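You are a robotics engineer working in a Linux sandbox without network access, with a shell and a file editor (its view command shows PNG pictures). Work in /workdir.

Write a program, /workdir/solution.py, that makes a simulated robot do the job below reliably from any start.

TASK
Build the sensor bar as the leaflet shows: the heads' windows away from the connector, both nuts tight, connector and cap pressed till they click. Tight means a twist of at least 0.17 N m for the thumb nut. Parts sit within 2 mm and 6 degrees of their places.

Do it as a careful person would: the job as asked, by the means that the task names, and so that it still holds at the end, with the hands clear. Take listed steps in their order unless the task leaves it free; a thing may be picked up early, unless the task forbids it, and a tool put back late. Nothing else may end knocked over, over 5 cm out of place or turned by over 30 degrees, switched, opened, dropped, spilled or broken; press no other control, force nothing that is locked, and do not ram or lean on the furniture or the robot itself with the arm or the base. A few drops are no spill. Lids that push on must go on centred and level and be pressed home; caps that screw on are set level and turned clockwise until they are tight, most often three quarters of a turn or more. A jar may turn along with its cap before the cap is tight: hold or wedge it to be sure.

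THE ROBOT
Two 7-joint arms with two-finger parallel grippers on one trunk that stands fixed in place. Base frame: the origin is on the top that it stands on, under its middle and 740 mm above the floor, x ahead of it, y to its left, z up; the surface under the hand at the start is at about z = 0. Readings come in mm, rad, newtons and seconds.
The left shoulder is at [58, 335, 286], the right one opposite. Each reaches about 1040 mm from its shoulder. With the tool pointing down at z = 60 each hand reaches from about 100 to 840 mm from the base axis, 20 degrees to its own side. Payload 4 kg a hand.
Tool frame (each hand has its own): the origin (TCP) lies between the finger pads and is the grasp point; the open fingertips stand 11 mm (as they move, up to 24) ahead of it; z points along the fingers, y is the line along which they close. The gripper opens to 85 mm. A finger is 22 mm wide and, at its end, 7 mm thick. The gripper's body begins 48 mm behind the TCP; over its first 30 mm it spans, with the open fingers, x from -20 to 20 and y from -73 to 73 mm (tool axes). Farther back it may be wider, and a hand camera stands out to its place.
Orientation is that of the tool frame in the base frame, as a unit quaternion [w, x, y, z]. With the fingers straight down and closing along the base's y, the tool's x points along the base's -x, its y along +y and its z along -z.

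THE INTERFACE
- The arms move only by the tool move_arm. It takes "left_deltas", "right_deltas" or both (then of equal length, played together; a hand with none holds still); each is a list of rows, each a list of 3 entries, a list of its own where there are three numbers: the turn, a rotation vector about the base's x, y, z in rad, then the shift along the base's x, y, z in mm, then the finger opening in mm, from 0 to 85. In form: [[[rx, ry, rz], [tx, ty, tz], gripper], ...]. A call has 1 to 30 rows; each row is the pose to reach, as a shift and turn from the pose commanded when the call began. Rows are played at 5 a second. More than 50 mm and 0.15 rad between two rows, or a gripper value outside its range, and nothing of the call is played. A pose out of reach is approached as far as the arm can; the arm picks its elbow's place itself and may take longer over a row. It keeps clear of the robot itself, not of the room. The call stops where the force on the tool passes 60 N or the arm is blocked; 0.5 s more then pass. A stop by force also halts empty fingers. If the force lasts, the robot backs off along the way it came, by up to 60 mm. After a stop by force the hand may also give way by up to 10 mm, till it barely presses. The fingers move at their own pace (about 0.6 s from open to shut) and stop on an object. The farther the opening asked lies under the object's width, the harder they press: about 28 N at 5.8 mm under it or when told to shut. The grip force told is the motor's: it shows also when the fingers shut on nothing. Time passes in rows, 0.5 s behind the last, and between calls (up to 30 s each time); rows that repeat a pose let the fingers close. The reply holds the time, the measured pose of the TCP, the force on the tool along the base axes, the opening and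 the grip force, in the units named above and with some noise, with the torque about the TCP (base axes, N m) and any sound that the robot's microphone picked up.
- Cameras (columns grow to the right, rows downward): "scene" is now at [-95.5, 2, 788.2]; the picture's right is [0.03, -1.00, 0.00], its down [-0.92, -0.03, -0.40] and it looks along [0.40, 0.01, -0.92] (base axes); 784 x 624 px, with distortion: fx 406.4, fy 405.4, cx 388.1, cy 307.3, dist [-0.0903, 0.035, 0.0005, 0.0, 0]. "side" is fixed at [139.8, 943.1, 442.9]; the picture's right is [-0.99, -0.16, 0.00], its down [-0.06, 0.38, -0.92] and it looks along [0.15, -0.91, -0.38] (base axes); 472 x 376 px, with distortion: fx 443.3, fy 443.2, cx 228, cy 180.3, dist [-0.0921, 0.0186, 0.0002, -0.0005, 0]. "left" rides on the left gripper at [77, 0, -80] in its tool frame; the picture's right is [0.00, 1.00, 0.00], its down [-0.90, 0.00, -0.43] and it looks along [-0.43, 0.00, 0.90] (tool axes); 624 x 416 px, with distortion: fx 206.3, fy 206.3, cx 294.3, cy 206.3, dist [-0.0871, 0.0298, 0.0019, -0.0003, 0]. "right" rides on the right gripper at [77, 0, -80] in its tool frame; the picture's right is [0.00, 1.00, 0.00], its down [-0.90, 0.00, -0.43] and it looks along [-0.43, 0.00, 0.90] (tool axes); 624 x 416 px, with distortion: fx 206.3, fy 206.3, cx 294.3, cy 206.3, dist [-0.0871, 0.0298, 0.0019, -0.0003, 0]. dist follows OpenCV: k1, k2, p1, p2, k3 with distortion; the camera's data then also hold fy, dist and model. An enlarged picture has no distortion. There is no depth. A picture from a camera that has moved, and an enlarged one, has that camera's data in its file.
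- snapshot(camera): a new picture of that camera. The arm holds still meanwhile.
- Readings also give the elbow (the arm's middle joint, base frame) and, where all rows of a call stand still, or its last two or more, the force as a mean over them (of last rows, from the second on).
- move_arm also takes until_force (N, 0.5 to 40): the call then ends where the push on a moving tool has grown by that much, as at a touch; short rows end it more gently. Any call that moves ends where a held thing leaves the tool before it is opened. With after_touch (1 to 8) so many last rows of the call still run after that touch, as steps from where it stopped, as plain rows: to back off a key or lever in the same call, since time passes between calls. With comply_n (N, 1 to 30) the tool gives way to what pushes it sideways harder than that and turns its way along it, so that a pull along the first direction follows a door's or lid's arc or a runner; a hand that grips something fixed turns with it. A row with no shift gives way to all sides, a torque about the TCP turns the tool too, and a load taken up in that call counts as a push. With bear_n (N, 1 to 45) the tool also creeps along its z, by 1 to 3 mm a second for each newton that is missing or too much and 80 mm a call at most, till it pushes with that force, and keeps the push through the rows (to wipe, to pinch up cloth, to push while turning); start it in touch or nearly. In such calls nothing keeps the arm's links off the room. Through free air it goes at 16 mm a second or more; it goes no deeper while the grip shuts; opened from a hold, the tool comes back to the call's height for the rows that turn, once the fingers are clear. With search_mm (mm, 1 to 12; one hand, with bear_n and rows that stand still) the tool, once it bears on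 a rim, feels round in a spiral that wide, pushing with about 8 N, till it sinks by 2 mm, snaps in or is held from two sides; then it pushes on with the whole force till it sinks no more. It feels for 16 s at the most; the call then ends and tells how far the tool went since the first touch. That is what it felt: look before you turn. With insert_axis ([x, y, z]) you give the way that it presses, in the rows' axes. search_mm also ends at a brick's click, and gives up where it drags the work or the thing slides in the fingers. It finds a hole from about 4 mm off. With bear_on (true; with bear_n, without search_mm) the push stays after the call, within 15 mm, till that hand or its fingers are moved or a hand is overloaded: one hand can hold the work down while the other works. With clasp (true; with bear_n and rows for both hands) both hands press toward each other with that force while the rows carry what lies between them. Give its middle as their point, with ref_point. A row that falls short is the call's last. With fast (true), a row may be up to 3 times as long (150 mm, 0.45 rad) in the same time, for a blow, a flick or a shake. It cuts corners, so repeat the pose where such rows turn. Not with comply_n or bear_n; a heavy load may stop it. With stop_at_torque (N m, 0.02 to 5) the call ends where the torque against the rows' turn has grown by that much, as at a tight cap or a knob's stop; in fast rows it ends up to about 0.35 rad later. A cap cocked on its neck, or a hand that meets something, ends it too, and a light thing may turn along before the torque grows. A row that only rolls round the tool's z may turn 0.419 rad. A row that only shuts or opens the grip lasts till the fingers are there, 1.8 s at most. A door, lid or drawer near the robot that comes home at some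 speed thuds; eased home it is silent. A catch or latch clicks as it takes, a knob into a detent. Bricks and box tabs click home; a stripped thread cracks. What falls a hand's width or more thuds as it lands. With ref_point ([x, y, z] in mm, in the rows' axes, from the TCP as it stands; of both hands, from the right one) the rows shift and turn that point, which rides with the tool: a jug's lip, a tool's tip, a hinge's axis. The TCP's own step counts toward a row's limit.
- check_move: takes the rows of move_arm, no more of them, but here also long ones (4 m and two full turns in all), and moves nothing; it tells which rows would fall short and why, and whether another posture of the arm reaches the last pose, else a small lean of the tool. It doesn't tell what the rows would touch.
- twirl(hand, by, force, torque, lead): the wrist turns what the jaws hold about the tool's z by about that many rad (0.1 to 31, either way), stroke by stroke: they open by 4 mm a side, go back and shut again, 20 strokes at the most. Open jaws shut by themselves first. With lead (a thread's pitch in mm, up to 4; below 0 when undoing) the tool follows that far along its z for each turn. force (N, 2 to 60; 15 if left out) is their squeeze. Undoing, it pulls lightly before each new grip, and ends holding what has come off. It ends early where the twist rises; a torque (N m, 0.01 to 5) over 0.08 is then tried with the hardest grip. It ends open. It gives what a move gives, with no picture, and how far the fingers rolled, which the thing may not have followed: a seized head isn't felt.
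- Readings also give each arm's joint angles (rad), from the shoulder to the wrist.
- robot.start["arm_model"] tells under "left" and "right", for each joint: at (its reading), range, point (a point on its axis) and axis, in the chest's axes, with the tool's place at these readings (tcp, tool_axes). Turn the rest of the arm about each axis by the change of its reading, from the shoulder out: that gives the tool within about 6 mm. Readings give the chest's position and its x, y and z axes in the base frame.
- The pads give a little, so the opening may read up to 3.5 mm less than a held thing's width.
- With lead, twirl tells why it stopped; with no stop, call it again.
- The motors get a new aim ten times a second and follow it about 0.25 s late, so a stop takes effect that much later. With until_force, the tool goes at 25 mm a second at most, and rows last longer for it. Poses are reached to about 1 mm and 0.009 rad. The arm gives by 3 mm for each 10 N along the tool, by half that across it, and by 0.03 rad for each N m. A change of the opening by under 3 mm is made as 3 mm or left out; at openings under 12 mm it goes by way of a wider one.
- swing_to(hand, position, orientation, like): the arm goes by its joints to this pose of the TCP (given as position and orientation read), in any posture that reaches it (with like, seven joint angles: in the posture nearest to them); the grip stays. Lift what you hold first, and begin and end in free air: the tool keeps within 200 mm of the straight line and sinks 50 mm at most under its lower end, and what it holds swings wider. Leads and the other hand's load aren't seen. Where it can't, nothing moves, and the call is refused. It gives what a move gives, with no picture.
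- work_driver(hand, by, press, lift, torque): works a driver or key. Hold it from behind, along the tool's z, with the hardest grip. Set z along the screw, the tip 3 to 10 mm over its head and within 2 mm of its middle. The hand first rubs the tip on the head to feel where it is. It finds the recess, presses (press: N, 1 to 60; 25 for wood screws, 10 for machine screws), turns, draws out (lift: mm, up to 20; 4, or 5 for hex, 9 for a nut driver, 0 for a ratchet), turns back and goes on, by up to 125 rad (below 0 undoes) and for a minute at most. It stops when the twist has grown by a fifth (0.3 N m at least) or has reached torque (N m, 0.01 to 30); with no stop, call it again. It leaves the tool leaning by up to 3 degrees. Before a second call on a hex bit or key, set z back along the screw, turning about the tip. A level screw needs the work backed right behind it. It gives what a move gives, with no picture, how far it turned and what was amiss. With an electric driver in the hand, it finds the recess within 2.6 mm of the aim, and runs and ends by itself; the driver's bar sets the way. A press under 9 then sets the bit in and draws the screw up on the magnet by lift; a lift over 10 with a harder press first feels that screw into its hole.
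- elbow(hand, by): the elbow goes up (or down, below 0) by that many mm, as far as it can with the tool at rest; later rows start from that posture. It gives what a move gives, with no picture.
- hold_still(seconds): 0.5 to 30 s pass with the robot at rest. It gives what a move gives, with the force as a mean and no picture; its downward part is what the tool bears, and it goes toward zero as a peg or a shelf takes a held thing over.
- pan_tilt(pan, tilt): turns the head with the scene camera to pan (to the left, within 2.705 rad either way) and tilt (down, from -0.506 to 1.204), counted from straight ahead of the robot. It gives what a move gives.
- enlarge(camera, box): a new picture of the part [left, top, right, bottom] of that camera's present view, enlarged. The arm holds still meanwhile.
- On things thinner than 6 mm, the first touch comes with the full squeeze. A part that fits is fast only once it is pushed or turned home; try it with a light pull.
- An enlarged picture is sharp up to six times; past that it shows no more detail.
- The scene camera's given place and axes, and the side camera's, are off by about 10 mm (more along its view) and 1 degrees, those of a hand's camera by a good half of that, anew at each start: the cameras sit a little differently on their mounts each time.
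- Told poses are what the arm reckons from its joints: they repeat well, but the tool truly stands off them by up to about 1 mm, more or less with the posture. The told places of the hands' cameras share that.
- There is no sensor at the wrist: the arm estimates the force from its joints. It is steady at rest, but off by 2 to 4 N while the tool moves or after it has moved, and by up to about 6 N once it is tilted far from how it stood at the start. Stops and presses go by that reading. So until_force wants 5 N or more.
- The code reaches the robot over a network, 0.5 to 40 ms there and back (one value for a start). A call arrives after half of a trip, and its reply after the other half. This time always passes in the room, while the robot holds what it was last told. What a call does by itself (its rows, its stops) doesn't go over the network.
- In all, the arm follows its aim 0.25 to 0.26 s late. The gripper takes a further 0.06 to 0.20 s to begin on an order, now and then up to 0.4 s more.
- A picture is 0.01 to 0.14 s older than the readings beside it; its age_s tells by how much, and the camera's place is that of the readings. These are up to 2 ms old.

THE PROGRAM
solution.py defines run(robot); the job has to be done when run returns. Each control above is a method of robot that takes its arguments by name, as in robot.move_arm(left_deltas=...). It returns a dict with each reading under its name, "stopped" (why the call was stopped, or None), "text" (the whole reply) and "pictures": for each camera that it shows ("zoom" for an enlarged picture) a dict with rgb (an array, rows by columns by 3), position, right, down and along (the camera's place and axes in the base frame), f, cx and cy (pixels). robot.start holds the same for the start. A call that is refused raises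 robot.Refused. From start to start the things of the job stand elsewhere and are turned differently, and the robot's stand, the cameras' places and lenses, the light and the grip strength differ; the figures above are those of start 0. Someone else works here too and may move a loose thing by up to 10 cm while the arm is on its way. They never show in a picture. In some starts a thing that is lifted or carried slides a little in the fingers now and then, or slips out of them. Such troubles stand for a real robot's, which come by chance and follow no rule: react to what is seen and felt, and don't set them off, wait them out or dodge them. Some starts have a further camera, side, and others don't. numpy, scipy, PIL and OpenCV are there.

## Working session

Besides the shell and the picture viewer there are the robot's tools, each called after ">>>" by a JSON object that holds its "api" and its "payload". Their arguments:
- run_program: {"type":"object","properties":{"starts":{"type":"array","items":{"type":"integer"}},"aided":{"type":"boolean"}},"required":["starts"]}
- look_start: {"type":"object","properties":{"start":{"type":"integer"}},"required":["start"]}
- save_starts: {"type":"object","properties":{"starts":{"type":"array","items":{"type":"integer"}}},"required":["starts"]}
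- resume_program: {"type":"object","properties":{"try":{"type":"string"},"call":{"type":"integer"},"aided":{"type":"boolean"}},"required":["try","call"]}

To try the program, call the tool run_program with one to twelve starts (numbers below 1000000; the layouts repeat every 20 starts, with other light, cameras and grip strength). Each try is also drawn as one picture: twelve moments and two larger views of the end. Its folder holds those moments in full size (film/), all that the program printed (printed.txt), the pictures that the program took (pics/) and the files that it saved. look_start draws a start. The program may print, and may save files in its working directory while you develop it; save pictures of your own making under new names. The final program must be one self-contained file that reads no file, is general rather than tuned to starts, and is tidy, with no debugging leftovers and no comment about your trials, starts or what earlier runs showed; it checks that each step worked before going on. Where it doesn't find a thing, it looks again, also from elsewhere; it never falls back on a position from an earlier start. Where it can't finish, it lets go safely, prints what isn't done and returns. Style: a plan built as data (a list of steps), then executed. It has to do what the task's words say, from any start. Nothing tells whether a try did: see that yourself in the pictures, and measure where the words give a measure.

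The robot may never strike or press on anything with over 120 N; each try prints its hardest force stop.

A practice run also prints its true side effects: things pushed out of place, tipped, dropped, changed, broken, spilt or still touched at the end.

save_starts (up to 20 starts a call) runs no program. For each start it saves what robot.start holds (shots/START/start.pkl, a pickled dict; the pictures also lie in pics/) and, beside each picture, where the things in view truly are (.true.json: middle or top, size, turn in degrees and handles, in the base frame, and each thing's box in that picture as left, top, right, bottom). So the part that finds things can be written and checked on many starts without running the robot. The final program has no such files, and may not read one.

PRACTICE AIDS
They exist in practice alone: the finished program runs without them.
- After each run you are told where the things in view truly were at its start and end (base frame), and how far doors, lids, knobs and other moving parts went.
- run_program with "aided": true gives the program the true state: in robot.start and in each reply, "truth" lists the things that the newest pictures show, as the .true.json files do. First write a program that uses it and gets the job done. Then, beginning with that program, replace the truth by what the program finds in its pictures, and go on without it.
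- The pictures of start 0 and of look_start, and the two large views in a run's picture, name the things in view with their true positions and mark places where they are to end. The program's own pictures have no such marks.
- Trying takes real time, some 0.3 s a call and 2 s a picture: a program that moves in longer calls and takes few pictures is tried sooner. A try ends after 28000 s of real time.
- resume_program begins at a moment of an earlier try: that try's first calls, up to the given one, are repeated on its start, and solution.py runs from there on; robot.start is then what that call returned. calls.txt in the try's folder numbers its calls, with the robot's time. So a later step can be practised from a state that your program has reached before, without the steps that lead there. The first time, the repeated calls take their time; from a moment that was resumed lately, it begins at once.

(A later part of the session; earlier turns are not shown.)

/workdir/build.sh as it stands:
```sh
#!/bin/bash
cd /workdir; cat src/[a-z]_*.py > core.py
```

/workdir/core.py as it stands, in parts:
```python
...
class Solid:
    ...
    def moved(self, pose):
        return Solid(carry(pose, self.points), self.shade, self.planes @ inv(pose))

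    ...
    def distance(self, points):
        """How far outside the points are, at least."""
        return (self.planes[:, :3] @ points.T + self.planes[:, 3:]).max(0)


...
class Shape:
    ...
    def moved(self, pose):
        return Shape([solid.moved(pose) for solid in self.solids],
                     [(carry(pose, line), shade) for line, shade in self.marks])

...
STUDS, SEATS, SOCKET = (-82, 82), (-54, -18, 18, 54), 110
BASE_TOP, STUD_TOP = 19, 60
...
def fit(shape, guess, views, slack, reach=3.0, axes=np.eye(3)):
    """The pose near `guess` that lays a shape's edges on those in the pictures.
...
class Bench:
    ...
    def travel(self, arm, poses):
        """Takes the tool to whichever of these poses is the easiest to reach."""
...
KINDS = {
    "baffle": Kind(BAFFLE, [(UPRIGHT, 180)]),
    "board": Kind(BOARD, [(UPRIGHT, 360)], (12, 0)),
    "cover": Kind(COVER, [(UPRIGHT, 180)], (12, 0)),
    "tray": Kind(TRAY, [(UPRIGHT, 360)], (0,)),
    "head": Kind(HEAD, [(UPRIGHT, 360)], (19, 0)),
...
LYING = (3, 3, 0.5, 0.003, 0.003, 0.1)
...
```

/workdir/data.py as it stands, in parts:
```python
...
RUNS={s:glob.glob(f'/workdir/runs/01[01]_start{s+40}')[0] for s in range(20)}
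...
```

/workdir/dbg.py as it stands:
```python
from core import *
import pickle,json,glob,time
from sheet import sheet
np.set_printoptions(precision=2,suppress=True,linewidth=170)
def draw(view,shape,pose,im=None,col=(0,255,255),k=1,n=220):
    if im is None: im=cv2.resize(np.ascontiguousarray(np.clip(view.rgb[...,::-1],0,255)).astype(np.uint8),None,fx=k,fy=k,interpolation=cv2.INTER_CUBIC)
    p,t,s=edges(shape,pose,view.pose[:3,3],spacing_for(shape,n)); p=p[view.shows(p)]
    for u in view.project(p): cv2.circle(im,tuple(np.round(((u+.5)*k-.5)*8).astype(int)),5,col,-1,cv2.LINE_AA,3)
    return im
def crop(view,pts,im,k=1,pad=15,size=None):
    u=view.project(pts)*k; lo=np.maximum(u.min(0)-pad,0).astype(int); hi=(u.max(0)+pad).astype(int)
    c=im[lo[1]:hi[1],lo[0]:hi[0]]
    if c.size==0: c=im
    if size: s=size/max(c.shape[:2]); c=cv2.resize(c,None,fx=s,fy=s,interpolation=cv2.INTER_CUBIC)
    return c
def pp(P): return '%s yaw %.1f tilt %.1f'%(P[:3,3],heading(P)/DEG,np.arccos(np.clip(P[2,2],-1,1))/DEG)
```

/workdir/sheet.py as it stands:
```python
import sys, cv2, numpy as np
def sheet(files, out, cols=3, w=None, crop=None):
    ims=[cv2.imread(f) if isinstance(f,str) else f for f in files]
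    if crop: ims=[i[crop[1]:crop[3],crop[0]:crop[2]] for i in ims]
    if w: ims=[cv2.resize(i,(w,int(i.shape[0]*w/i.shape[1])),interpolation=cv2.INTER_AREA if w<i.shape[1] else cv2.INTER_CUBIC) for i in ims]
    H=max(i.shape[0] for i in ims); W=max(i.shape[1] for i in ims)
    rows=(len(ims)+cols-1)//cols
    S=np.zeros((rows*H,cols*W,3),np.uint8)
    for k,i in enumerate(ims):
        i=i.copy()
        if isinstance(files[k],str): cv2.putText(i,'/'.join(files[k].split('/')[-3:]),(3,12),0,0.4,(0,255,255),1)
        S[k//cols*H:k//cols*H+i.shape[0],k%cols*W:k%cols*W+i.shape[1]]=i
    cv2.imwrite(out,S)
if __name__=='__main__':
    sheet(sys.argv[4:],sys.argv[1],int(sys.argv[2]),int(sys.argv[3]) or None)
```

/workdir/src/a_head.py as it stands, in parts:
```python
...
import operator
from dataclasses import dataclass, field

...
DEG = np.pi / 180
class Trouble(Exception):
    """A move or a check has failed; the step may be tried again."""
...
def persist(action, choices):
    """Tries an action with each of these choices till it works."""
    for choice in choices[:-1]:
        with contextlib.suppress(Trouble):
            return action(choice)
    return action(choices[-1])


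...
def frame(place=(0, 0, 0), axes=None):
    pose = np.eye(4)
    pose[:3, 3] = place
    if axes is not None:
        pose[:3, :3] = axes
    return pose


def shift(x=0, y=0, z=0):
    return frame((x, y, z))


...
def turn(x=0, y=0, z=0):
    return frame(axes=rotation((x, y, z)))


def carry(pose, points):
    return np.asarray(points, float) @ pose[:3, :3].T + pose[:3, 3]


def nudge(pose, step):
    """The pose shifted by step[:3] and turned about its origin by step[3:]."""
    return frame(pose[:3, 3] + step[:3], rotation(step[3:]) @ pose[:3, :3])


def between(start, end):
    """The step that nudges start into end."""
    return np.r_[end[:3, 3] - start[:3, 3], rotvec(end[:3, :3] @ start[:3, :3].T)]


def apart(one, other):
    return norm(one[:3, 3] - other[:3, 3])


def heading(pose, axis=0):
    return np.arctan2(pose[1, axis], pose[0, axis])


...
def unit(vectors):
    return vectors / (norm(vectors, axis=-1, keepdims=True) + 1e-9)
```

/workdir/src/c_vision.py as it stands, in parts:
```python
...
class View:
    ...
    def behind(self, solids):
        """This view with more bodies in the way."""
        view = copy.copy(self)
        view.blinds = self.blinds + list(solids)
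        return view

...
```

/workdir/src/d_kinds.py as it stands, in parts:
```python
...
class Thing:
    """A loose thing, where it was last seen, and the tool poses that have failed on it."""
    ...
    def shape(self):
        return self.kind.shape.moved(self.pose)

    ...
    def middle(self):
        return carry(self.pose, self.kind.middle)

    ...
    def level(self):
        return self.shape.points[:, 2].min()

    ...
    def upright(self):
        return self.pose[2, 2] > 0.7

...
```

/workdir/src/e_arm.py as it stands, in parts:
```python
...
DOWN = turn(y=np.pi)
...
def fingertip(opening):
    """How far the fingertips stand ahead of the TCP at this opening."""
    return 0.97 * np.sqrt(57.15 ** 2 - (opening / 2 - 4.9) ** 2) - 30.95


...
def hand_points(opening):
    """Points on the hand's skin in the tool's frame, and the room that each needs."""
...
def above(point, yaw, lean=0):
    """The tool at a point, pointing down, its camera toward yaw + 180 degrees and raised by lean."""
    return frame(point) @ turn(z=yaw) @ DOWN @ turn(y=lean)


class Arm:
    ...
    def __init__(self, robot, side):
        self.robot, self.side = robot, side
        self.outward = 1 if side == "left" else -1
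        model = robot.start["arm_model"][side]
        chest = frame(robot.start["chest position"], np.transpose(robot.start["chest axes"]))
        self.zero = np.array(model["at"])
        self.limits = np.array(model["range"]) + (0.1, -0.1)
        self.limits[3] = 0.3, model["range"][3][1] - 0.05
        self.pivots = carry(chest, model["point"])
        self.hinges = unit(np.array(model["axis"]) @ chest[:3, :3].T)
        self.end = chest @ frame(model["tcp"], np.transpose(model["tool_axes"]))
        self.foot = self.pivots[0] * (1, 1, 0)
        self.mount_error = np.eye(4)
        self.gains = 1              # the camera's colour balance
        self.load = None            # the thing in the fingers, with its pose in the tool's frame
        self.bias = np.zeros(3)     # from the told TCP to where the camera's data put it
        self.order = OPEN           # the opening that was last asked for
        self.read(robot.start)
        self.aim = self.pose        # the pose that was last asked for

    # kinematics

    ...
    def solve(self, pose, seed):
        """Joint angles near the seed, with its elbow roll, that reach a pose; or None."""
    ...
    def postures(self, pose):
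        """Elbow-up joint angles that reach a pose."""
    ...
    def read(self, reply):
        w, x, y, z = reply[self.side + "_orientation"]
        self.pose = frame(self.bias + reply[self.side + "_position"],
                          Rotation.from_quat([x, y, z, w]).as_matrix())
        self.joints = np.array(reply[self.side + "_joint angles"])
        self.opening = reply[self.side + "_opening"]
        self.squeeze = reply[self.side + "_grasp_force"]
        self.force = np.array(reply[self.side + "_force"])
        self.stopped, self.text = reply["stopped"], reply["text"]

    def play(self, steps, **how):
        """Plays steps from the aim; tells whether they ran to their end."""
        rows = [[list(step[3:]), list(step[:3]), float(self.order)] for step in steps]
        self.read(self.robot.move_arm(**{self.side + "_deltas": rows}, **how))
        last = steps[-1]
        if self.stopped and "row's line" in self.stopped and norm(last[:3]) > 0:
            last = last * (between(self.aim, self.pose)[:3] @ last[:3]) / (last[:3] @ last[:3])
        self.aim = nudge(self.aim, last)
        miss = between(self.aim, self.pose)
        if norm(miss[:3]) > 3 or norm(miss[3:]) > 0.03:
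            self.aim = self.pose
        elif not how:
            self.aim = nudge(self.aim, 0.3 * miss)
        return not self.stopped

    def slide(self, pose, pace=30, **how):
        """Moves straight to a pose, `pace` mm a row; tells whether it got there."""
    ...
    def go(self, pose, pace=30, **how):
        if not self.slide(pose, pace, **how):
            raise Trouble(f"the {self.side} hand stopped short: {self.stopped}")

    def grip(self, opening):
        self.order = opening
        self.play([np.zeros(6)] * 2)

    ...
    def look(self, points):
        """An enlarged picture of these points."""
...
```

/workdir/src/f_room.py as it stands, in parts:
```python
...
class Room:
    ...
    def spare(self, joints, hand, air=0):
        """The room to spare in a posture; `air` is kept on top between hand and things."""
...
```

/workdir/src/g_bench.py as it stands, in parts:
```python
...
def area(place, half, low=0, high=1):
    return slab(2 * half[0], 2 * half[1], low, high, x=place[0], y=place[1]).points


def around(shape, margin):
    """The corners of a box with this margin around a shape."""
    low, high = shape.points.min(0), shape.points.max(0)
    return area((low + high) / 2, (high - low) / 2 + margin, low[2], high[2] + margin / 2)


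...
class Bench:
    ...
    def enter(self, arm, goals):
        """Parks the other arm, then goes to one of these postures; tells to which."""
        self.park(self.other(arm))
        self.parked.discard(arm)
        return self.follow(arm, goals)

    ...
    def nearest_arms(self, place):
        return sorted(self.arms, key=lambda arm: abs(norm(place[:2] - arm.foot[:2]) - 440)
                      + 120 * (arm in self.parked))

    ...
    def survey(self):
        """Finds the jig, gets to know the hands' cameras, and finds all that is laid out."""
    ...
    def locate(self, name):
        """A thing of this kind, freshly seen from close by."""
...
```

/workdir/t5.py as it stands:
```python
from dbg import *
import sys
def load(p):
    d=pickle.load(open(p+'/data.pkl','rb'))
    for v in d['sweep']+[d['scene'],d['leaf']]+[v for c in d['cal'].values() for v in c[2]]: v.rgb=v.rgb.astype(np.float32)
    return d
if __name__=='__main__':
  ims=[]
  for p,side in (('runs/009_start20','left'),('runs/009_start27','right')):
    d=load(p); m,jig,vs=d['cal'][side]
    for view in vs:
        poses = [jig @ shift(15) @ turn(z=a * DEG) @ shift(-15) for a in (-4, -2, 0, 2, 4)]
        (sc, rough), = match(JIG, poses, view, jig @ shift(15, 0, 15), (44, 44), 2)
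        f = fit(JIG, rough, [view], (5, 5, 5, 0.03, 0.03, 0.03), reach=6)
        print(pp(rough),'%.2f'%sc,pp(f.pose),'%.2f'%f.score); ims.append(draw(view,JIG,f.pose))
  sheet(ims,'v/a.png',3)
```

```bash
cd /workdir/src; cat > h_hands.py <<'E'


# ---------------------------------------------------------------- grasps

@dataclass
class Grasp:
    tool: np.ndarray        # the tool's pose when the fingers have shut
    width: float
    lean_after: float       # the tool's lean when it sets the thing down again
    cost: float
    opening: float = 0

    def way_in(self):
        """Where the tool starts, and where it pauses to look."""
        near = self.tool @ shift(z=-35)
        return [shift(z=70) @ near, near]


def level_way(yaw):
    return np.array([np.cos(yaw), np.sin(yaw), 0])


def tool_at(tips, yaw, lean, width, offset=0):
    """The tool with its fingertips' middle over a point, and their lower corner at its height."""
    lifted = shift(z=np.sin(abs(lean)) * FINGER + np.sin(lean) * -offset)
    return lifted @ above(tips, yaw, lean) @ shift(offset, 0, -fingertip(width))


def top_grasps(thing, leans):
    """Grasps from above, which leave a thing lying the way it does."""
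    kind, points = thing.kind, thing.shape.points
    if thing.upright:
        tips, first, spacing = carry(thing.pose, (0, 0, kind.hold[0])), heading(thing.pose), 180
    else:
        tips, spacing = np.r_[thing.middle[:2], thing.level + 1.5], 90
        first = heading(thing.pose, 2 * (thing.pose[2, 2] > -0.7))
    if kind.repeat == 0 and abs(thing.pose[2, 2]) > 0.7:
        spacing = 15
    for yaw, lean, offset in itertools.product(first + np.arange(0, 360, spacing) * DEG,
                                               np.array(leans) * DEG, kind.offsets):
        width = kind.hold[1] if thing.upright else np.ptp(points @ level_way(yaw + 90 * DEG))
        yield Grasp(tool_at(tips, yaw, lean, width, offset), width, lean,
                    0.4 * abs(offset + 12 * lean) + 12 * abs(lean))


def tipping_grasps(thing):
    """Slanting grasps that tip a thing by a quarter turn toward standing upright."""
    kind, points, lying = thing.kind, thing.shape.points, thing.pose[2, 2] > -0.7
    height = kind.tipping[0] if lying else min(kind.tipping[0], 0)
    aheads = [heading(thing.pose, 2) + np.pi] if lying else (
        heading(thing.pose) + np.arange(0, 360, 180 if kind.repeat else 30) * DEG)
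    for ahead, lean in itertools.product(aheads, np.array([55, 50, 45, -35, -40, -45]) * DEG):
        way = level_way(ahead)
        width = np.ptp(points @ level_way(ahead + 90 * DEG))
        if lying and not kind.repeat:
            width = kind.tipping[1]
        tips = thing.middle + way * (((points - thing.middle) @ way).max() - height - FINGER * np.cos(lean))
        tips[2] = thing.level + 1
        yield Grasp(tool_at(tips, ahead + np.pi * (lean > 0), lean, width), width,
                    lean - np.sign(lean) * 90 * DEG, 20 * min(abs(lean - 55 * DEG), abs(lean + 25 * DEG)))


def levelled(pose):
    """The pose turned a little, till its z is upright, upside down or level."""
    up = pose[:3, 2]
    goal = unit(up * ((0, 0, 1) if abs(up[2]) > 0.7 else (1, 1, 0)))
    return nudge(pose, np.r_[0, 0, 0, unit(np.cross(up, goal)) * np.arccos(min(1, up @ goal))])


# ---------------------------------------------------------------- handling

HELD = (1.5, 0.7, 1.5, 0.01, 0.04, 0.01)    # how unsure a pose in the fingers is, in the tool's axes


class Fitter(Bench):
    """Takes things up and puts them in their places."""

    def passage(self, room, poses, hand):
        """A posture at the first pose from which the tool can move on through the others; or None."""
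        for start in room.arm.postures(poses[0]):
            joints = start
            for pose in poses:
                joints = room.arm.solve(pose, joints)
                if joints is None or room.spare(joints, hand) < 0:
                    break
            else:
                return start
        return None

    def choose_grasp(self, thing):
        """The arm, grasp and first posture that suit a thing best."""
        if thing.upright:
            families = top_grasps(thing, [0]), top_grasps(thing, [15, -15, 30, -30])
        else:
            families = tipping_grasps(thing), top_grasps(thing, [0, 15, -15, 30, -30])
        rooms = [self.room(arm, thing) for arm in self.nearest_arms(thing.middle)]
        for grasps in families:
            options = []
            for grasp, margin in itertools.product(grasps, (5, 2.5)):
                grasp = replace(grasp, opening=grasp.width + 2 * margin)
                points, needs = np.concatenate(
                    [np.c_[hand_points(opening)] for opening in (grasp.opening, grasp.width)]).T[[(0, 1, 2), 3]]
                gap = rooms[0].gap(carry(grasp.tool, points), needs)
                if gap > 0:
                    options.append(grasp)
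            for room in rooms:
                for grasp in sorted(options, key=lambda grasp: grasp.cost):
                    poses = grasp.way_in() + [grasp.tool, shift(z=100) @ grasp.tool]
                    joints = self.passage(room, poses, hand_points(grasp.opening))
                    if joints is not None:
                        return room.arm, grasp, joints
        raise Trouble(f"no hand can get at the {thing.name}")
E
cd ..; python3 - <<'E'
from data import *
for s in range(20):
    d=load(RUNS[s]); j=d['cal']['left'][1]; print(s,j[:2,3],round(heading(j)/DEG,1),d['leaflet'][:2,3],end=' | ')
E
```

```text
0 [314.73  65.54] -90.1 [519.31 -32.46] | 1 [315.27  64.68] -90.1 [471.87 -59.82] | 2 [316.   114.01] -90.1 [527.81  99.55] | 3 [315.31  65.64] -89.9 [511.42 -26.49] | 4 [314.75 265.71] -90.0 [492.82 183.63] | 5 [315.11  14.8 ] -90.0 [529.27 -33.67] | 6 [315.8   64.73] -90.1 [528.94 -63.68] | 7 [ 315.1  -234.75] -89.9 [ 518.22 -216.81] | 8 [314.91 -34.79] -90.1 [ 528.43 -121.37] | 9 [314.89 164.53] -90.0 [523.11 188.42] | 10 [315.28  64.76] -90.2 [514.97  57.45] | 11 [314.99 265.23] -90.0 [476.   298.43] | 12 [314.96 165.59] -89.9 [513.72 165.55] | 13 [315.71 -34.01] -90.0 [ 513.89 -112.29] | 14 [315.92 -34.03] -89.9 [535.44 -91.01] | 15 [313.72 166.63] -89.8 [506.15 155.25] | 16 [ 315.11 -134.32] -90.0 [ 455.72 -114.74] | 17 [314.93  65.37] -90.0 [496.71   3.15] | 18 [314.15  15.14] -90.0 [491.15 -47.57] | 19 [314.06  65.01] -90.1 [511.88 -12.94] | 
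```

```bash
cd /workdir/src; python3 - <<'E'
s=open('h_hands.py').read()
s=s[:s.index('    def choose_grasp')]
s+='''    def roomy(self, thing, grasps, arm):
        """The grasps that have room, each as far open as fits, the best first."""
        room, options = self.room(arm, thing), []
        for grasp in grasps:
            for margin in (5, 2.5):
                opening = grasp.width + 2 * margin
                gap = min(room.gap(carry(grasp.tool, points), needs)
                          for points, needs in map(hand_points, (opening, grasp.width)))
                if gap > 0:
                    failures = sum(angle_between(grasp.tool, tool) < 0.5 for tool in thing.failed)
                    cost = grasp.cost - margin - min(gap, 4) + angle_between(grasp.tool, arm.pose)
                    options.append(replace(grasp, opening=opening, cost=cost + 6 * failures))
                    break
        return sorted(options, key=lambda grasp: grasp.cost)

    def choose_grasp(self, thing, placers):
        """The arm, grasp and first posture for a thing, and whether they take it to the bar."""
        arms = self.nearest_arms(thing.middle)
        if thing.upright:
            first = [arm for arm in arms if arm in placers], top_grasps(thing, [0]), True
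        else:
            first = arms, tipping_grasps(thing), False
        for arms, grasps, final in first, (arms, top_grasps(thing, [0, 15, -15, 30, -30]), False):
            for arm, grasp in itertools.product(arms, self.roomy(thing, grasps, self.nearest_arms(thing.middle)[0])):
                poses = grasp.way_in() + [grasp.tool, shift(z=100) @ grasp.tool]
                joints = self.passage(self.room(arm, thing), poses, hand_points(grasp.opening))
                if joints is not None:
                    return arm, grasp, joints, final
        raise Trouble(f"no hand can get at the {thing.name}")

    def take(self, thing, arm, grasp, joints):
        """Takes a thing up."""
        kind = thing.kind
        thing.failed.append(grasp.tool)
        self.enter(arm, [joints])
        arm.grip(grasp.opening)
        views = []
        for pose in grasp.way_in():
            arm.go(pose, until_force=12) if views else None
            views.append(arm.look(around(thing.shape, 12)).behind(self.solids(thing)))
        found = fit(kind.shape, thing.pose, views, LYING, 4)
        if found.score < 0.3:
            raise Trouble(f"the {thing.name} isn't where it was")
        tool = found.pose @ inv(thing.pose) @ grasp.tool
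        arm.go(tool @ shift(z=-22), until_force=8)
        arm.go(tool, 4, until_force=8)
        arm.grip(0)
        if not -4.5 < arm.opening - grasp.width < 2.5:
            raise Trouble(f"the fingers have missed the {thing.name}")
        self.things.remove(thing)
        arm.load = Thing(thing.name, inv(arm.pose) @ found.pose, thing.failed[:-1])
        arm.load.pose[1, 3] -= arm.load.middle[1]
        arm.held = arm.opening
        arm.go(shift(z=100) @ arm.aim)

    def view_load(self, arm):
        return arm.look(carry(arm.pose, around(arm.load.shape, 12)))

    def measure_load(self, arm, views):
        """Finds out how the load sits in the fingers."""
        load, tool = arm.load, views[0].tool
        slides = sorted(itertools.product((0, -5, 5), (0, 4, 8), (0, -0.2, 0.2, -0.4, 0.4)), key=norm)
        for guesses in slides[:1], slides:
            found = max((fit(load.kind.shape, tool @ shift(x, 0, z) @ pivot(load.middle, lean) @ load.pose,
                             views, HELD, 3, tool[:3, :3]) for x, z, lean in guesses), key=SCORE)
            if found.score > 0.45:
                break
        if found.score < 0.3:
            raise Trouble(f"the {load.name} isn't seen in the fingers")
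        load.pose = inv(tool) @ found.pose

    def let_go(self, arm, margin=4):
        """Opens the fingers and draws back; gives the thing that was held."""
        thing = replace(arm.load, pose=arm.pose @ arm.load.pose)
        arm.load = None
        self.things.insert(0, thing)
        arm.grip(arm.held + 2 + 2 * margin)
        arm.go(arm.aim @ shift(z=-30), 10)
        arm.go(shift(z=60) @ arm.aim)
        return thing

    def free_places(self, arm, placers, length):
        """Frames on the bare bench with room all round, where a placing arm can take a thing."""
        grid = np.array([(x, self.bar[1, 3] + y, 6) for x in range(120, 561, 20) for y in range(-560, 561, 20)])
        reaches = [abs(norm(grid[:, :2] - one.foot[:2], axis=1) - 460) for one in self.arms]
        strain = np.maximum(reaches[self.arms.index(arm)], np.min(
            [reaches[self.arms.index(one)] for one in placers], 0))
        grid, strain = grid[strain < 190], strain[strain < 190]
        solids, places = self.solids(), []
        for yaw in np.arange(0, 180, 45) * DEG:
            line = grid[:, None] + np.outer(np.linspace(-0.5, 0.5, 9), length * level_way(yaw))
            free = np.min([solid.distance(line.reshape(-1, 3)) for solid in solids], 0).reshape(-1, 9).min(1)
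            costs = 0.1 * strain + 0.03 * norm(grid - arm.pose[:3, 3], axis=1) - np.minimum(free, 80)
            places += [(cost, shift(x, y) @ turn(z=yaw + flip)) for cost, (x, y, _), room in
                       zip(costs, grid, free) if room > 32 for flip in (0, np.pi)]
        return [place for _, place in sorted(places, key=lambda item: item[0])[:300]]

    def set_aside(self, arm, lean, placers):
        """Sets the load down on the bare bench, with the tool at this lean."""
        load, room = arm.load, self.room(arm)
        self.measure_load(arm, [self.view_load(arm)])
        rest = load.kind.lying(frame(axes=levelled(above((0, 0, 0), 0, lean) @ load.pose)[:3, :3]))
        tool = rest @ inv(load.pose)
        tool = shift(z=max(0, 1 - carry(tool, hand_points(arm.opening)[0])[:, 2].min())) @ tool
        for place in self.free_places(arm, placers, load.kind.size):
            poses = [shift(z=100) @ place @ tool, place @ tool, place @ tool @ shift(z=-30)]
            joints = self.passage(room, poses, hand_points(arm.opening + 10))
            if joints is not None:
                self.enter(arm, [joints])
                arm.go(shift(z=14) @ poses[1], until_force=12)
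                arm.slide(shift(z=-0.6) @ poses[1], 2, until_force=5)
                thing = self.let_go(arm)
                thing.pose = place @ rest
                return
        raise Trouble(f"there is no free place for the {load.name}")

    # at the bar

    def placers(self, step):
        """The arms that reach a step's seat."""
        tips = carry(self.bar @ step.seat, (0, 0, KINDS[step.name].hold[0] + 24))
        return [arm for arm in self.arms if all(
            any(True for _ in arm.postures(above(tips + (0, 0, rise), heading(self.bar) + yaw)))
            for rise in (0, 130) for yaw in (0, np.pi))]

    def measure_bar(self, views):
        found = fit(self.built, self.bar, views, (1.5, 1.5, 1, 0.003, 0.003, 0.005), 2.5)
        if found.score < 0.3:
            raise Trouble("the bar isn't seen")
        return found.pose

    def view_seat(self, arm, step, high):
        """Views of the whole bar, and close up of a seat with what is up to this high over it."""
        half = (20, 20) if KINDS[step.name].long else (KINDS[step.name].size / 2 + 12,) * 2
        close = carry(self.bar @ step.seat, area((0, 0), half, 0, high))
        return [arm.look(close), arm.look(carry(self.bar, area((15, 0), (140, 45), 0, 60 + high)))]

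    def line_up(self, arm, step):
        """Brings the load over its seat; gives the tool's pose that seats it."""
        load, rise = arm.load, step.entry - step.seat[2, 3] + 12
        if not load.kind.repeat:
            load.pose = load.pose @ turn(z=-heading(DOWN @ load.pose))
        seats = [step.seat @ turn(z=yaw * DEG) for yaw in range(0, 360, load.kind.repeat or 180)]
        seats.sort(key=lambda seat: -(seat @ inv(load.pose))[0, 0] * step.seat[0, 3])

        def come_over(seat):
            self.travel(arm, [shift(z=rise + 55) @ self.bar @ seat @ inv(load.pose)])
            return seat

        seat = persist(come_over, seats)
        self.measure_load(arm, [self.view_load(arm)])
        goal = self.bar @ seat @ inv(load.pose)
        arm.go(shift(z=rise) @ goal, until_force=12)
        for _ in range(4):
            views = self.view_seat(arm, step, rise + load.kind.shape.points[:, 2].max())
            self.measure_load(arm, views)
            bar = self.measure_bar([view.behind(load.shape.moved(view.tool).solids) for view in views])
            last, goal = goal, bar @ seat @ inv(load.pose)
            arm.go(shift(z=rise) @ goal)
            if apart(last, goal) < 1.5 and angle_between(last, goal) < 0.02:
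                break
        return goal

    def put_in(self, arm, step):
        """Lowers the load into its seat, as far as it goes without force."""
        rise = step.entry - step.seat[2, 3]
        for _ in range(3):
            goal = self.line_up(arm, step)
            arm.go(shift(z=rise + 4) @ goal, 4, until_force=8)
            arm.slide(shift(z=step.stop - 1) @ goal, 2, until_force=8)
            if arm.pose[2, 3] - goal[2, 3] < step.stop + 1.5:
                return goal
            arm.go(shift(z=rise + 65) @ goal)
        raise Trouble(f"the {step.name} doesn't go in")

    def check(self, arm, step, thing):
        """Makes sure by sight that a thing sits in its place."""
        kind, seat = thing.kind, step.seat
        views = self.view_seat(arm, step, kind.shape.points[:, 2].max())
        bar = self.measure_bar([view.behind(kind.shape.moved(self.bar @ seat).solids) for view in views])
        views = [view.behind(self.built.moved(bar).solids) for view in views]
        found = fit(kind.shape, bar @ seat, views, (1.5, 1.5, 1.5, 0.04, 0.04, 0.04), 3)
        miss = between(bar @ seat, found.pose)
        if found.score < 0.3 or norm(miss[:3]) > 1.8 or norm(miss[3:]) > 5 * DEG:
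            raise Trouble(f"the {thing.name} doesn't sit in its place")
        self.things.remove(thing)
        self.built = self.built + kind.shape.moved(seat)

    def fetch(self, step):
        """Gets a step's part into a hand, upright; gives the arm."""
        placers = self.placers(step)
        for _ in range(5):
            thing = self.locate(step.name)
            arm, grasp, joints, final = self.choose_grasp(thing, placers)
            self.take(thing, arm, grasp, joints)
            if final:
                return arm
            self.set_aside(arm, grasp.lean_after, placers)
        raise Trouble(f"the {step.name} won't come to hand")

    def do(self, step):
        arm = self.fetch(step)
        goal = self.put_in(arm, step)
        if step.finish:
            step.finish(arm, goal)
        self.check(arm, step, self.let_go(arm))
'''
s=s.replace('''def levelled(pose):''','''def pivot(point, lean):
    """A turn about the y direction through a point."""
    return frame(point) @ turn(y=lean) @ frame(-point)


def levelled(pose):''')
open('h_hands.py','w').write(s)
s=open('a_head.py').read()
s=s.replace('dataclass, field','dataclass, field, replace').replace('''def heading(''','''def angle_between(one, other):
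    return norm(between(one, other)[3:])


def heading(''')
open('a_head.py','w').write(s)
s=open('e_arm.py').read()
s=s.replace('''        self.stopped, self.text = reply["stopped"], reply["text"]
''','''        self.stopped, self.text = reply["stopped"], reply["text"]

    def feel_load(self):
        if self.load and self.opening < self.held - 4:
            raise Trouble(f"the {self.load.name} has slipped out of the fingers")
''')
s=s.replace('''        return not self.stopped

    def slide''','''        self.feel_load()
        return not self.stopped

    def slide''')
s=s.replace('''        self.aim = self.pose
        if self.stopped:''','''        self.aim = self.pose
        self.feel_load()
        if self.stopped:''')
s=s.replace('''        self.bias = np.zeros(3) ''','''        self.held = 0               # the opening that the load was taken with
        self.bias = np.zeros(3) ''')
open('e_arm.py','w').write(s)
E
cat > i_plan.py <<'E'


# ---------------------------------------------------------------- the job

def press(arm, goal):
    arm.slide(shift(z=-10) @ goal, 1, until_force=30)


def screw(arm, goal):
    arm.read(arm.robot.twirl(hand=arm.side, by=31, force=15, torque=0.25, lead=1))


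@dataclass
class Step:
    name: str               # the part
    seat: np.ndarray        # its place in the bar's frame
    entry: float            # the height at which it meets what guides it there
    stop: float = 0         # how far over its seat it comes to rest by itself
    finish: object = None   # what takes it the rest of the way


PLAN = [
    Step("board", shift(0, 0, BASE_TOP), STUD_TOP),
    *[Step("head", shift(x, 0, 26), 29) for x in SEATS],
    Step("connector", shift(SOCKET, 0, 12.7), 21, 4, press),
    Step("baffle", shift(0, 0, 21), STUD_TOP),
    *[Step(f"{colour} lens", shift(x, 0, 39), 45)
      for colour, x in zip(("red", "green", "yellow", "purple"), SEATS)],
    Step("cover", shift(0, 0, 45), STUD_TOP),
    *[Step("nut", shift(x, 0, 53), STUD_TOP, 5, screw) for x in STUDS],
    Step("cap", shift(SOCKET, 0, 29), 41, 6, press),
]
E
cd ..; ./build.sh
cat > harness.py <<'E'
"""dev only: logging, checkpoints"""
import sys,os,time,pickle,traceback
import core
from dbg import *
LOG=None; T0=time.time(); N=[0]; ROB=None
def log(*a):
    print('%4.0fs c%d'%(time.time()-T0,N[0]),*a,file=LOG,flush=True)
class Rob:
    def __init__(s,r,start=None): s.r=r; s.start=start or r.start; s.Refused=r.Refused; s.truth=None
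    def __getattr__(s,n):
        f=getattr(s.r,n)
        def call(**k):
            N[0]+=1
            try: r=f(**k)
            except s.Refused as e: log('   REFUSED',n,e); raise
            if 'truth' in r and r['truth']: s.truth=r['truth']
            if n in('move_arm','swing_to','twirl','hold_still'):
                side=k.get('hand') or ('left' if 'left_deltas' in k else 'right')
                how={a:b for a,b in k.items() if 'deltas' not in a and a not in('hand','position','orientation','like')}
                t=r['text']; extra=[l for l in t.split('\n') if not l.startswith(('left','right','chest','head','clock'))]
                log('     ',n,side,how or '',np.array(r[side+'_position']),'F',np.array(r[side+'_force']),'op',r[side+'_opening'],'t',r['clock'],r['stopped'] or '',' | '.join(extra)[:600] if (n=='twirl' or r['stopped'] or 'sound' in t or 'click' in t or 'thud' in t) else '')
            return r
        return call
K=[0]
def wrap(cls,name,show=None):
    f=getattr(cls,name)
    def g(self,*a,**k):
        try: r=f(self,*a,**k)
        except Trouble as e: log('!!',name,e); raise
        if show: log(name,show(self,r,*a))
        return r
    setattr(cls,name,g)
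_fit=core.fit; LAST=[]
def fit2(shape,guess,views,*a,**k):
    r=_fit(shape,guess,views,*a,**k); caller=sys._getframe(1).f_code.co_name
    if caller=='<genexpr>': caller=sys._getframe(2).f_code.co_name
    if caller in('take','measure_load','measure_bar','check'):
        d=between(guess,r.pose); K[0]+=1
        log('   fit',K[0],caller,'score %.2f sight %.2f'%(r.score,r.sight),d[:3],d[3:]/DEG)
        if K[0]<400: cv2.imwrite('fit_%03d_%s.jpg'%(K[0],caller),np.hstack([cv2.resize(draw(v,shape,r.pose,n=500 if len(shape.solids)>3 else 150),(624,414)) for v in views]))
    return r
core.fit=fit2
wrap(Bench,'update',lambda s,r,t,v:f'{t.name} {r} {pp(t.pose)}')
wrap(Bench,'search',lambda s,r,n,*a:f'{n} '+'; '.join(pp(t.pose) for t in r))
wrap(Bench,'calibrate',lambda s,r,arm,*a:f'{arm.side} {arm.mount_error[:3,3]} {pp(s.bar)}')
wrap(Fitter,'choose_grasp',lambda s,r,t,p:f'{t.name} {r[0].side} {pp(r[1].tool)} w {r[1].width:.1f} op {r[1].opening:.1f} cost {r[1].cost:.1f} final {r[3]}')
wrap(Fitter,'measure_load',lambda s,r,arm,v:pp(DOWN@arm.load.pose))
wrap(Fitter,'put_in',lambda s,r,arm,st:f'{st.name} over goal {between(r,arm.pose)[:3]}')
for n in('take','set_aside','check','locate','line_up'): wrap(Fitter,n)
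def save(b,tag):
    r=b.robot; b.robot=None
    for a in b.arms: a.robot=None
    pickle.dump((b,r.start,N[0]),open(f'state_{tag}.pkl','wb')); b.robot=r
    for a in b.arms: a.robot=r
    log('== saved',tag)
def begin(robot,state=None):
    global LOG
    LOG=open('log.txt','w')
    if not state: return Fitter(Rob(robot))
    b,st,N[0]=pickle.load(open(state,'rb')); b.robot=Rob(robot,st)
    for a in b.arms: a.robot=b.robot
    return b
E
cat > solution.py <<'E'
import sys; sys.path.insert(0,'/workdir')
from harness import *
def run(robot):
    b=begin(robot)
    try:
        b.survey(); save(b,0)
        for i,step in enumerate(PLAN):
            log('STEP',i,step.name); b.do(step); save(b,i+1)
    except Exception as e:
        log(traceback.format_exc()); print(repr(e))
E
```

```text
(no output)
```

>>> {"api": "run_program", "payload": {"starts": [0]}}

```text
start 0: the program ran to its end; ended at 326 s after 145 calls; force stops 0; side effects: sb head0 is still touched; picture: runs/012_start0/film.png
truly, at the start (base frame, mm): circuit board middle [286.0, 346.0, 17.0], turned -65.0 degrees; light baffle middle [516.0, 384.0, 12.0], turned -63.0 degrees; cover plate middle [212.0, 317.0, 16.0], turned -65.0 degrees; sensor head middle [195.0, -126.0, 24.0], turned -103.0 degrees; red lens middle [459.0, -377.0, 8.0], turned -130.0 degrees; sensor head middle [184.0, -174.0, 24.0], turned -103.0 degrees; green lens middle [176.0, -27.0, 8.0], turned 98.0 degrees; sensor head middle [172.0, -223.0, 24.0], turned -103.0 degrees; yellow lens middle [466.0, -155.0, 8.0], turned 59.0 degrees; sensor head middle [161.0, -272.0, 24.0], turned -103.0 degrees; purple lens middle [437.0, -4.0, 8.0], turned -10.0 degrees; thumb nut middle [209.0, 19.0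, 7.0], turned -9.0 degrees; thumb nut middle [423.0, -73.0, 7.0], turned 135.0 degrees; round connector middle [110.0, -402.0, 10.0], turned 4.0 degrees; connector cap middle [367.0, -49.0, 7.0], turned 179.0 degrees; leaflet middle [611.0, -48.0, 133.0], turned -94.0 degrees
truly, at the end (base frame, mm): circuit board middle [315.0, 51.0, 24.0], turned -90.0 degrees; light baffle middle [516.0, 384.0, 12.0], turned -63.0 degrees; cover plate middle [212.0, 317.0, 16.0], turned -65.0 degrees; sensor head middle [315.0, 120.0, 99.0], turned -90.0 degrees; red lens middle [459.0, -377.0, 8.0], turned -130.0 degrees; sensor head middle [184.0, -174.0, 24.0], turned -103.0 degrees; green lens middle [176.0, -27.0, 8.0], turned 98.0 degrees; sensor head middle [172.0, -223.0, 24.0], turned -103.0 degrees; yellow lens middle [466.0, -155.0, 8.0], turned 59.0 degrees; sensor head middle [161.0, -272.0, 24.0], turned -103.0 degrees; purple lens middle [437.0, -4.0, 8.0], turned -10.0 degrees; thumb nut middle [209.0, 19.0, 7.0], turned -9.0 degrees; thumb nut middle [423.0, -73.0, 7.0], turned 135.0 degrees; round connector middle [110.0, -402.0, 10.0], turned 4.0 degrees; connector cap middle [367.0, -49.0, 7.0], turned 179.0 degrees; bar base middle [315.0, 50.0, 34.0], turned -90.0 degrees
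Trouble("the head doesn't go in")
```

```bash
cd /workdir; cut -c1-260 runs/012_start0/log.txt | grep -v swing_to | head -120; ls runs/012_start0 | head -50
```

```text
  25s c20 calibrate left [-3.87 -5.82 -2.99] [314.04  65.81   0.  ] yaw -89.9 tilt 0.0
  51s c44 calibrate right [-6.14 -2.2  -2.92] [315.46  65.87   0.  ] yaw -90.0 tilt 0.0
  61s c52 search baffle [513.35 384.1    0.15] yaw 117.0 tilt 0.1
  65s c52 search board [277.43 361.12  12.42] yaw -65.3 tilt 0.3
  67s c52 search cover [208.47 318.96  12.15] yaw 114.8 tilt 0.1
  69s c52 search tray [ 237.51 -212.26    0.38] yaw -103.3 tilt 0.2
  73s c52 search head [ 195.94 -125.13   21.01] yaw -103.5 tilt 0.0; [ 161.51 -271.03   21.01] yaw -103.8 tilt 0.0; [ 184.39 -173.92   21.  ] yaw -103.4 tilt 0.0; [ 172.99 -222.43   21.  ] yaw -103.6 tilt 0.0
  74s c52 search red lens [ 459.27 -376.15    0.01] yaw -5.3 tilt 0.1
  77s c52 search green lens [176.81 -25.68   0.01] yaw 1.9 tilt 0.0
  79s c52 search yellow lens [ 466.77 -154.25    2.44] yaw -0.6 tilt 0.0
  80s c52 search purple lens [437.1   -2.05   0.  ] yaw -0.7 tilt 0.0
  84s c52 search nut [424.47 -72.22   0.01] yaw -0.3 tilt 0.1; [210.33  19.6    0.  ] yaw -0.4 tilt 0.0
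  86s c52 search cap [368.24 -48.26   0.01] yaw -1.3 tilt 0.1
  90s c52 search connector [ 460.39 -377.9    28.  ] yaw 1.0 tilt 180.0
  90s c52 == saved 0
  90s c52 STEP 0 board
  98s c55 update cover True [212.11 318.16  12.09] yaw 114.7 tilt 0.1
  99s c55 update board True [281.29 360.82  12.09] yaw -65.3 tilt 0.0
  99s c56 update board True [280.7  360.82  12.22] yaw -65.2 tilt 0.1
 100s c56 choose_grasp board right [283.3  355.2   41.57] yaw -65.2 tilt 165.0 w 26.0 op 36.0 cost -1.9 final False
 104s c58       move_arm right  [287.  347.1 145.2] F [ 0.   0.4 -0.9] op 36.3 t 201.7  
 105s c60       move_arm right {'until_force': 12} [286.3 346.1  73.8] F [ 1.2 -1.1  0.3] op 36.3 t 205.3  
 106s c61    fit 1 take score 0.76 sight 1.00 [-0.28 -0.2   0.13] [ 0.06  0.06 -0.04]
 107s c62       move_arm right {'until_force': 8} [285.  349.1  62.2] F [ 1.1 -1.6  1.3] op 36.3 t 206.6  
 107s c63       move_arm right {'until_force': 8} [281.9 354.2  41.1] F [ 1.2 -0.7  1.4] op 36.3 t 208.6  
 108s c64       move_arm right  [281.9 354.2  41.3] F [ 1.1 -0.7  1.7] op 25.9 t 209.7  
 108s c65       move_arm right  [282.5 354.8 140.9] F [ 0.1 -0.3 -0.6] op 25.9 t 211.2  
 109s c66    fit 2 measure_load score 0.62 sight 0.67 [-0.25 -0.21 -0.12] [-0.17  0.28  0.02]
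 109s c66 measure_load [ -1.57   0.36 -30.7 ] yaw -179.7 tilt 14.6
 114s c70       move_arm right {'until_force': 12} [113.9 192.3  43.5] F [-0.2  0.  -0.6] op 25.9 t 220.8  
 115s c71       move_arm right {'until_force': 5} [113.6 192.1  29.2] F [0.6 0.2 0.8] op 25.9 t 223.1  
 116s c72       move_arm right  [113.6 192.1  29.2] F [0.8 0.  0.5] op 35.5 t 224.2  
 116s c73       move_arm right  [119.2 186.6  58.5] F [-0.7 -0.2 -0.7] op 35.5 t 225.5  
 117s c74       move_arm right  [119.  187.2 118.4] F [ 0.1 -0.8  0.4] op 35.5 t 226.6  
 118s c76 update cover True [212.32 319.61  12.15] yaw 114.6 tilt 0.1
 118s c76 update nut True [209.69  19.46   0.  ] yaw 2.7 tilt 0.0
 119s c76 update board True [109.74 197.34   0.06] yaw -45.2 tilt 0.0
 119s c77 update board True [109.37 197.27   0.31] yaw -45.1 tilt 0.1
 119s c77 choose_grasp board right [109.37 197.27  27.64] yaw -45.1 tilt 180.0 w 26.0 op 36.0 cost -8.1 final True
 120s c79       move_arm right  [109.2 197.3 132.9] F [-0.6  0.8  1.3] op 35.5 t 231.6  
 122s c81       move_arm right {'until_force': 12} [109.  196.2  61.3] F [0.3 0.5 0. ] op 35.5 t 235.2  
 122s c82    fit 3 take score 0.74 sight 1.00 [ 0.28 -0.39  0.12] [-0.    0.05 -0.01]
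 123s c83       move_arm right {'until_force': 8} [109.3 196.   48.9] F [0.8 1.4 0.1] op 35.5 t 236.6  
 123s c84       move_arm right {'until_force': 8} [109.3 196.1  26.5] F [0.5 1.  0.7] op 35.5 t 238.5  
 124s c85       move_arm right  [109.4 196.1  26.5] F [0.7 0.5 2. ] op 25.9 t 239.6  
 125s c86       move_arm right  [109.8 196.2 127.1] F [ 0.9  1.  -0.3] op 25.9 t 241.1  
 126s c88    fit 4 measure_load score 0.66 sight 0.72 [-0.18 -0.03 -4.17] [ 1.24  0.05 -0.11]
 126s c88 measure_load [  0.47   0.27 -31.22] yaw -179.9 tilt 1.3
 128s c89       move_arm right {'until_force': 12} [314.6  65.9 101.8] F [ 0.2  0.2 -1.2] op 25.9 t 246.1  
 129s c91    fit 5 measure_load score 0.64 sight 0.32 [-0.16  0.   -0.14] [-0.02 -0.03  0.05]
 129s c91 measure_load [  0.48   0.43 -31.36] yaw -179.8 tilt 1.3
 129s c91    fit 6 measure_bar score 0.96 sight 0.15 [-0.15 -0.44 -0.37] [ 0.19 -0.01  0.07]
 129s c92       move_arm right  [314.5  65.  101.9] F [ 0.4  0.8 -1.2] op 25.9 t 247.2  
 130s c93       move_arm right {'until_force': 8} [315.4  64.8  93.9] F [ 0.1  0.6 -0.4] op 25.9 t 248.3  
 133s c94       move_arm right {'until_force': 8} [314.9  65.6  49.8] F [-0.2 -1.   4.4] op 25.9 t 253.7  
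 133s c94 put_in board over goal [-0.33  0.58  0.83]
 133s c95       move_arm right  [314.8  65.5  49.8] F [ 0.4 -0.2 -0.2] op 36.3 t 255.2  
 134s c96       move_arm right  [315.1  65.2  78.2] F [-0.8 -0.7 -0.3] op 36.3 t 256.7  
 134s c97       move_arm right  [315.4  65.4 138.2] F [-1.1  0.6 -0.1] op 36.3 t 257.8  
 135s c99    fit 7 measure_bar score 0.82 sight 0.39 [ 0.04 -0.06  0.08] [0.16 0.15 0.03]
 135s c99    fit 8 check score 0.61 sight 0.48 [-0.41  0.39  0.44] [ 0.18 -0.23  0.14]
 135s c99 == saved 1
 135s c99 STEP 1 head
 142s c108 update tray True [ 236.89 -210.      0.32] yaw -103.2 tilt 0.2
 143s c108 update head True [ 183.48 -173.15   21.  ] yaw -102.3 tilt 0.0
 143s c108 update head True [ 172.41 -221.62   21.  ] yaw -98.8 tilt 0.0
 143s c108 update green lens True [173.52 -24.09   0.  ] yaw -0.6 tilt 0.0
 144s c108 update head True [ 194.61 -124.66   21.  ] yaw -103.0 tilt 0.0
 146s c109 update head True [ 194.29 -125.13   21.02] yaw -104.1 tilt 0.1
 146s c109 choose_grasp head left [ 194.29 -125.13   49.68] yaw 75.9 tilt 180.0 w 12.6 op 22.6 cost -7.7 final True
 147s c111       move_arm left  [ 194.5 -125.2  155.1] F [ 0.3 -1.2  1.8] op 22.9 t 288.4  
 148s c113       move_arm left {'until_force': 12} [ 193.8 -124.8   84.4] F [-1.1 -1.   0.8] op 22.9 t 291.9  
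 149s c114    fit 9 take score 0.66 sight 0.93 [ 0.39  0.43 -0.99] [0.07 0.01 0.27]
 149s c115       move_arm left {'until_force': 8} [ 195.2 -125.1   70.8] F [ 0.  -0.6  2.9] op 22.9 t 293.4  
 150s c116       move_arm left {'until_force': 8} [ 194.6 -124.5   48.2] F [-0.7 -2.2  1.3] op 22.9 t 295.3  
 151s c117       move_arm left  [ 194.6 -124.5   48.2] F [-0.6 -2.   1.5] op 12.9 t 296.6  
 151s c118       move_arm left  [ 194.6 -124.8  148.6] F [-2.8 -0.8  1.7] op 12.9 t 298.1  
 153s c120    fit 10 measure_load score 0.68 sight 0.57 [ 0.47 -1.06 -1.27] [0.01 0.21 0.38]
 153s c120 measure_load [  1.18   0.49 -29.2 ] yaw 0.2 tilt 0.2
 154s c121       move_arm left {'until_force': 12} [314.5 121.2  69.6] F [-1.4 -2.1  1.4] op 12.9 t 303.3  
 155s c123    fit 11 measure_load score 0.67 sight 0.57 [-0.13  0.19  0.11] [ 0.06  0.2  -0.03]
 155s c123 measure_load [  0.98   0.36 -29.09] yaw 0.1 tilt 0.3
 155s c123    fit 12 measure_bar score 0.77 sight 0.21 [-0.76 -0.26 -0.71] [ 0.02 -0.21  0.22]
 156s c124       move_arm left  [313.9 120.8  69.3] F [-1.2 -0.8  1.2] op 12.9 t 304.5  
 156s c125       move_arm left {'until_force': 8} [313.9 120.9  61.7] F [-1.9 -3.3  1.1] op 12.9 t 305.6  
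 157s c126       move_arm left {'until_force': 8} [314.2 120.8  58. ] F [-0.9 -0.8  2. ] op 12.9 t 307.0 stopped in row 4 (left hand): the force on the tool changed by as much as was asked; the commanded pose now lies on the row's line, as far along as the too
 158s c127       move_arm left  [314.3 121.2 122.8] F [-0.5 -3.   0.2] op 12.9 t 308.3  
 158s c129    fit 13 measure_load score 0.70 sight 0.57 [ 0.13 -0.27 -0.22] [-0.03 -0.07  0.14]
 158s c129 measure_load [  1.26   0.49 -29.31] yaw 0.3 tilt 0.2
 160s c130       move_arm left {'until_force': 12} [315.6 121.8  70.4] F [-2.2 -2.9  2.9] op 12.9 t 312.1  
 161s c132    fit 14 measure_load score 0.67 sight 0.57 [-0.1   0.06 -0.02] [-0.06  0.13  0.15]
 161s c132 measure_load [  1.2    0.38 -29.33] yaw 0.4 tilt 0.3
 161s c132    fit 15 measure_bar score 0.78 sight 0.21 [-0.74 -0.21 -0.42] [-0.06 -0.23  0.23]
 161s c133       move_arm left  [314.2 120.9  70.4] F [-3.1 -1.8  1.9] op 12.9 t 313.2  
 162s c134       move_arm left {'until_force': 8} [314.5 120.6  61.5] F [-1.5 -2.2  0.8] op 12.9 t 314.5  
 163s c135       move_arm left {'until_force': 8} [314.2 120.7  58.1] F [-1.2 -2.2  2.4] op 12.9 t 316.1 stopped in row 5 (left hand): the force on the tool changed by as much as was asked; the commanded pose now lies on the row's line, as far along as the too
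 163s c136       move_arm left  [313.9 120.7 123.4] F [-0.5 -0.9 -0.9] op 12.9 t 317.4  
 164s c138    fit 16 measure_load score 0.71 sight 0.57 [ 0.12 -0.08 -0.  ] [ 0.04 -0.19 -0.03]
 164s c138 measure_load [  1.27   0.5  -29.33] yaw 0.4 tilt 0.2
 166s c139       move_arm left {'until_force': 12} [315.  121.7  70.6] F [-0.3 -1.3  2.5] op 12.9 t 321.1  
 167s c141    fit 17 measure_load score 0.67 sight 0.57 [-0.12  0.12  0.05] [0.01 0.06 0.14]
 167s c141 measure_load [  1.15   0.38 -29.28] yaw 0.5 tilt 0.2
 167s c141    fit 18 measure_bar score 0.79 sight 0.21 [-0.88 -0.09 -0.61] [ 0.16 -0.2   0.25]
 167s c142       move_arm left  [313.8 121.6  70.6] F [-0.8 -2.3  1. ] op 12.9 t 322.3  
 168s c143       move_arm left {'until_force': 8} [314.1 121.3  62.2] F [-1.3 -0.5  1.4] op 12.9 t 323.6  
 169s c144       move_arm left {'until_force': 8} [314.2 121.   58. ] F [-2.3 -2.   3.6] op 12.9 t 325.1 stopped in row 5 (left hand): the force on the tool changed by as much as was asked; the commanded pose now lies on the row's line, as far along as the too
 169s c145       move_arm left  [314.2 120.9 123.4] F [0.  0.3 1.3] op 12.9 t 326.5  
 169s c145 !! put_in the head doesn't go in
 169s c145 Traceback (most recent call last):
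  File "solution.py", line 8, in run
    log('STEP',i,step.name); b.do(step); save(b,i+1)
                             ~~~~^^^^^^
  File "/workdir/core.py", line 1448, in do
    goal = self.put_in(arm, step)
  File "/workdir/harness.py", line 28, in g
    try: r=f(self,*a,**k)
           ~^^^^^^^^^^^^^
  File "/workdir/core.py", line 1419, in put_in
    raise Trouble(f"the {step.name} doesn't go in")
core.Trouble: the head doesn't go in
calls.txt
film
film.png
fit_001_take.jpg
fit_002_measure_load.jpg
fit_003_take.jpg
fit_004_measure_load.jpg
fit_005_measure_load.jpg
fit_006_measure_bar.jpg
fit_007_measure_bar.jpg
fit_008_check.jpg
fit_009_take.jpg
fit_010_measure_load.jpg
fit_011_measure_load.jpg
fit_012_measure_bar.jpg
fit_013_measure_load.jpg
fit_014_measure_load.jpg
fit_015_measure_bar.jpg
fit_016_measure_load.jpg
fit_017_measure_load.jpg
fit_018_measure_bar.jpg
log.txt
pics
printed.txt
solution.py
state_0.pkl
state_1.pkl
```

```bash
cd /workdir/runs/012_start0; python3 ../../sheet.py ../../v/a.png 1 0 fit_011_measure_load.jpg fit_012_measure_bar.jpg fit_008_check.jpg; grep -m1 -A3 "c126" log.txt | cut -c1-900
```

```text
 157s c126       move_arm left {'until_force': 8} [314.2 120.8  58. ] F [-0.9 -0.8  2. ] op 12.9 t 307.0 stopped in row 4 (left hand): the force on the tool changed by as much as was asked; the commanded pose now lies on the row's line, as far along as the tool got stopped in row 4 (left hand): the force on the tool changed by as much as was asked; the commanded pose now lies on the row's line, as far along as the tool got
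 158s c127       move_arm left  [314.3 121.2 122.8] F [-0.5 -3.   0.2] op 12.9 t 308.3  
 158s c128       swing_to left  [314.6 120.9 125.5] F [-1.   0.4 -0.2] op 12.9 t 309.1  
 158s c129    fit 13 measure_load score 0.70 sight 0.57 [ 0.13 -0.27 -0.22] [-0.03 -0.07  0.14]
```

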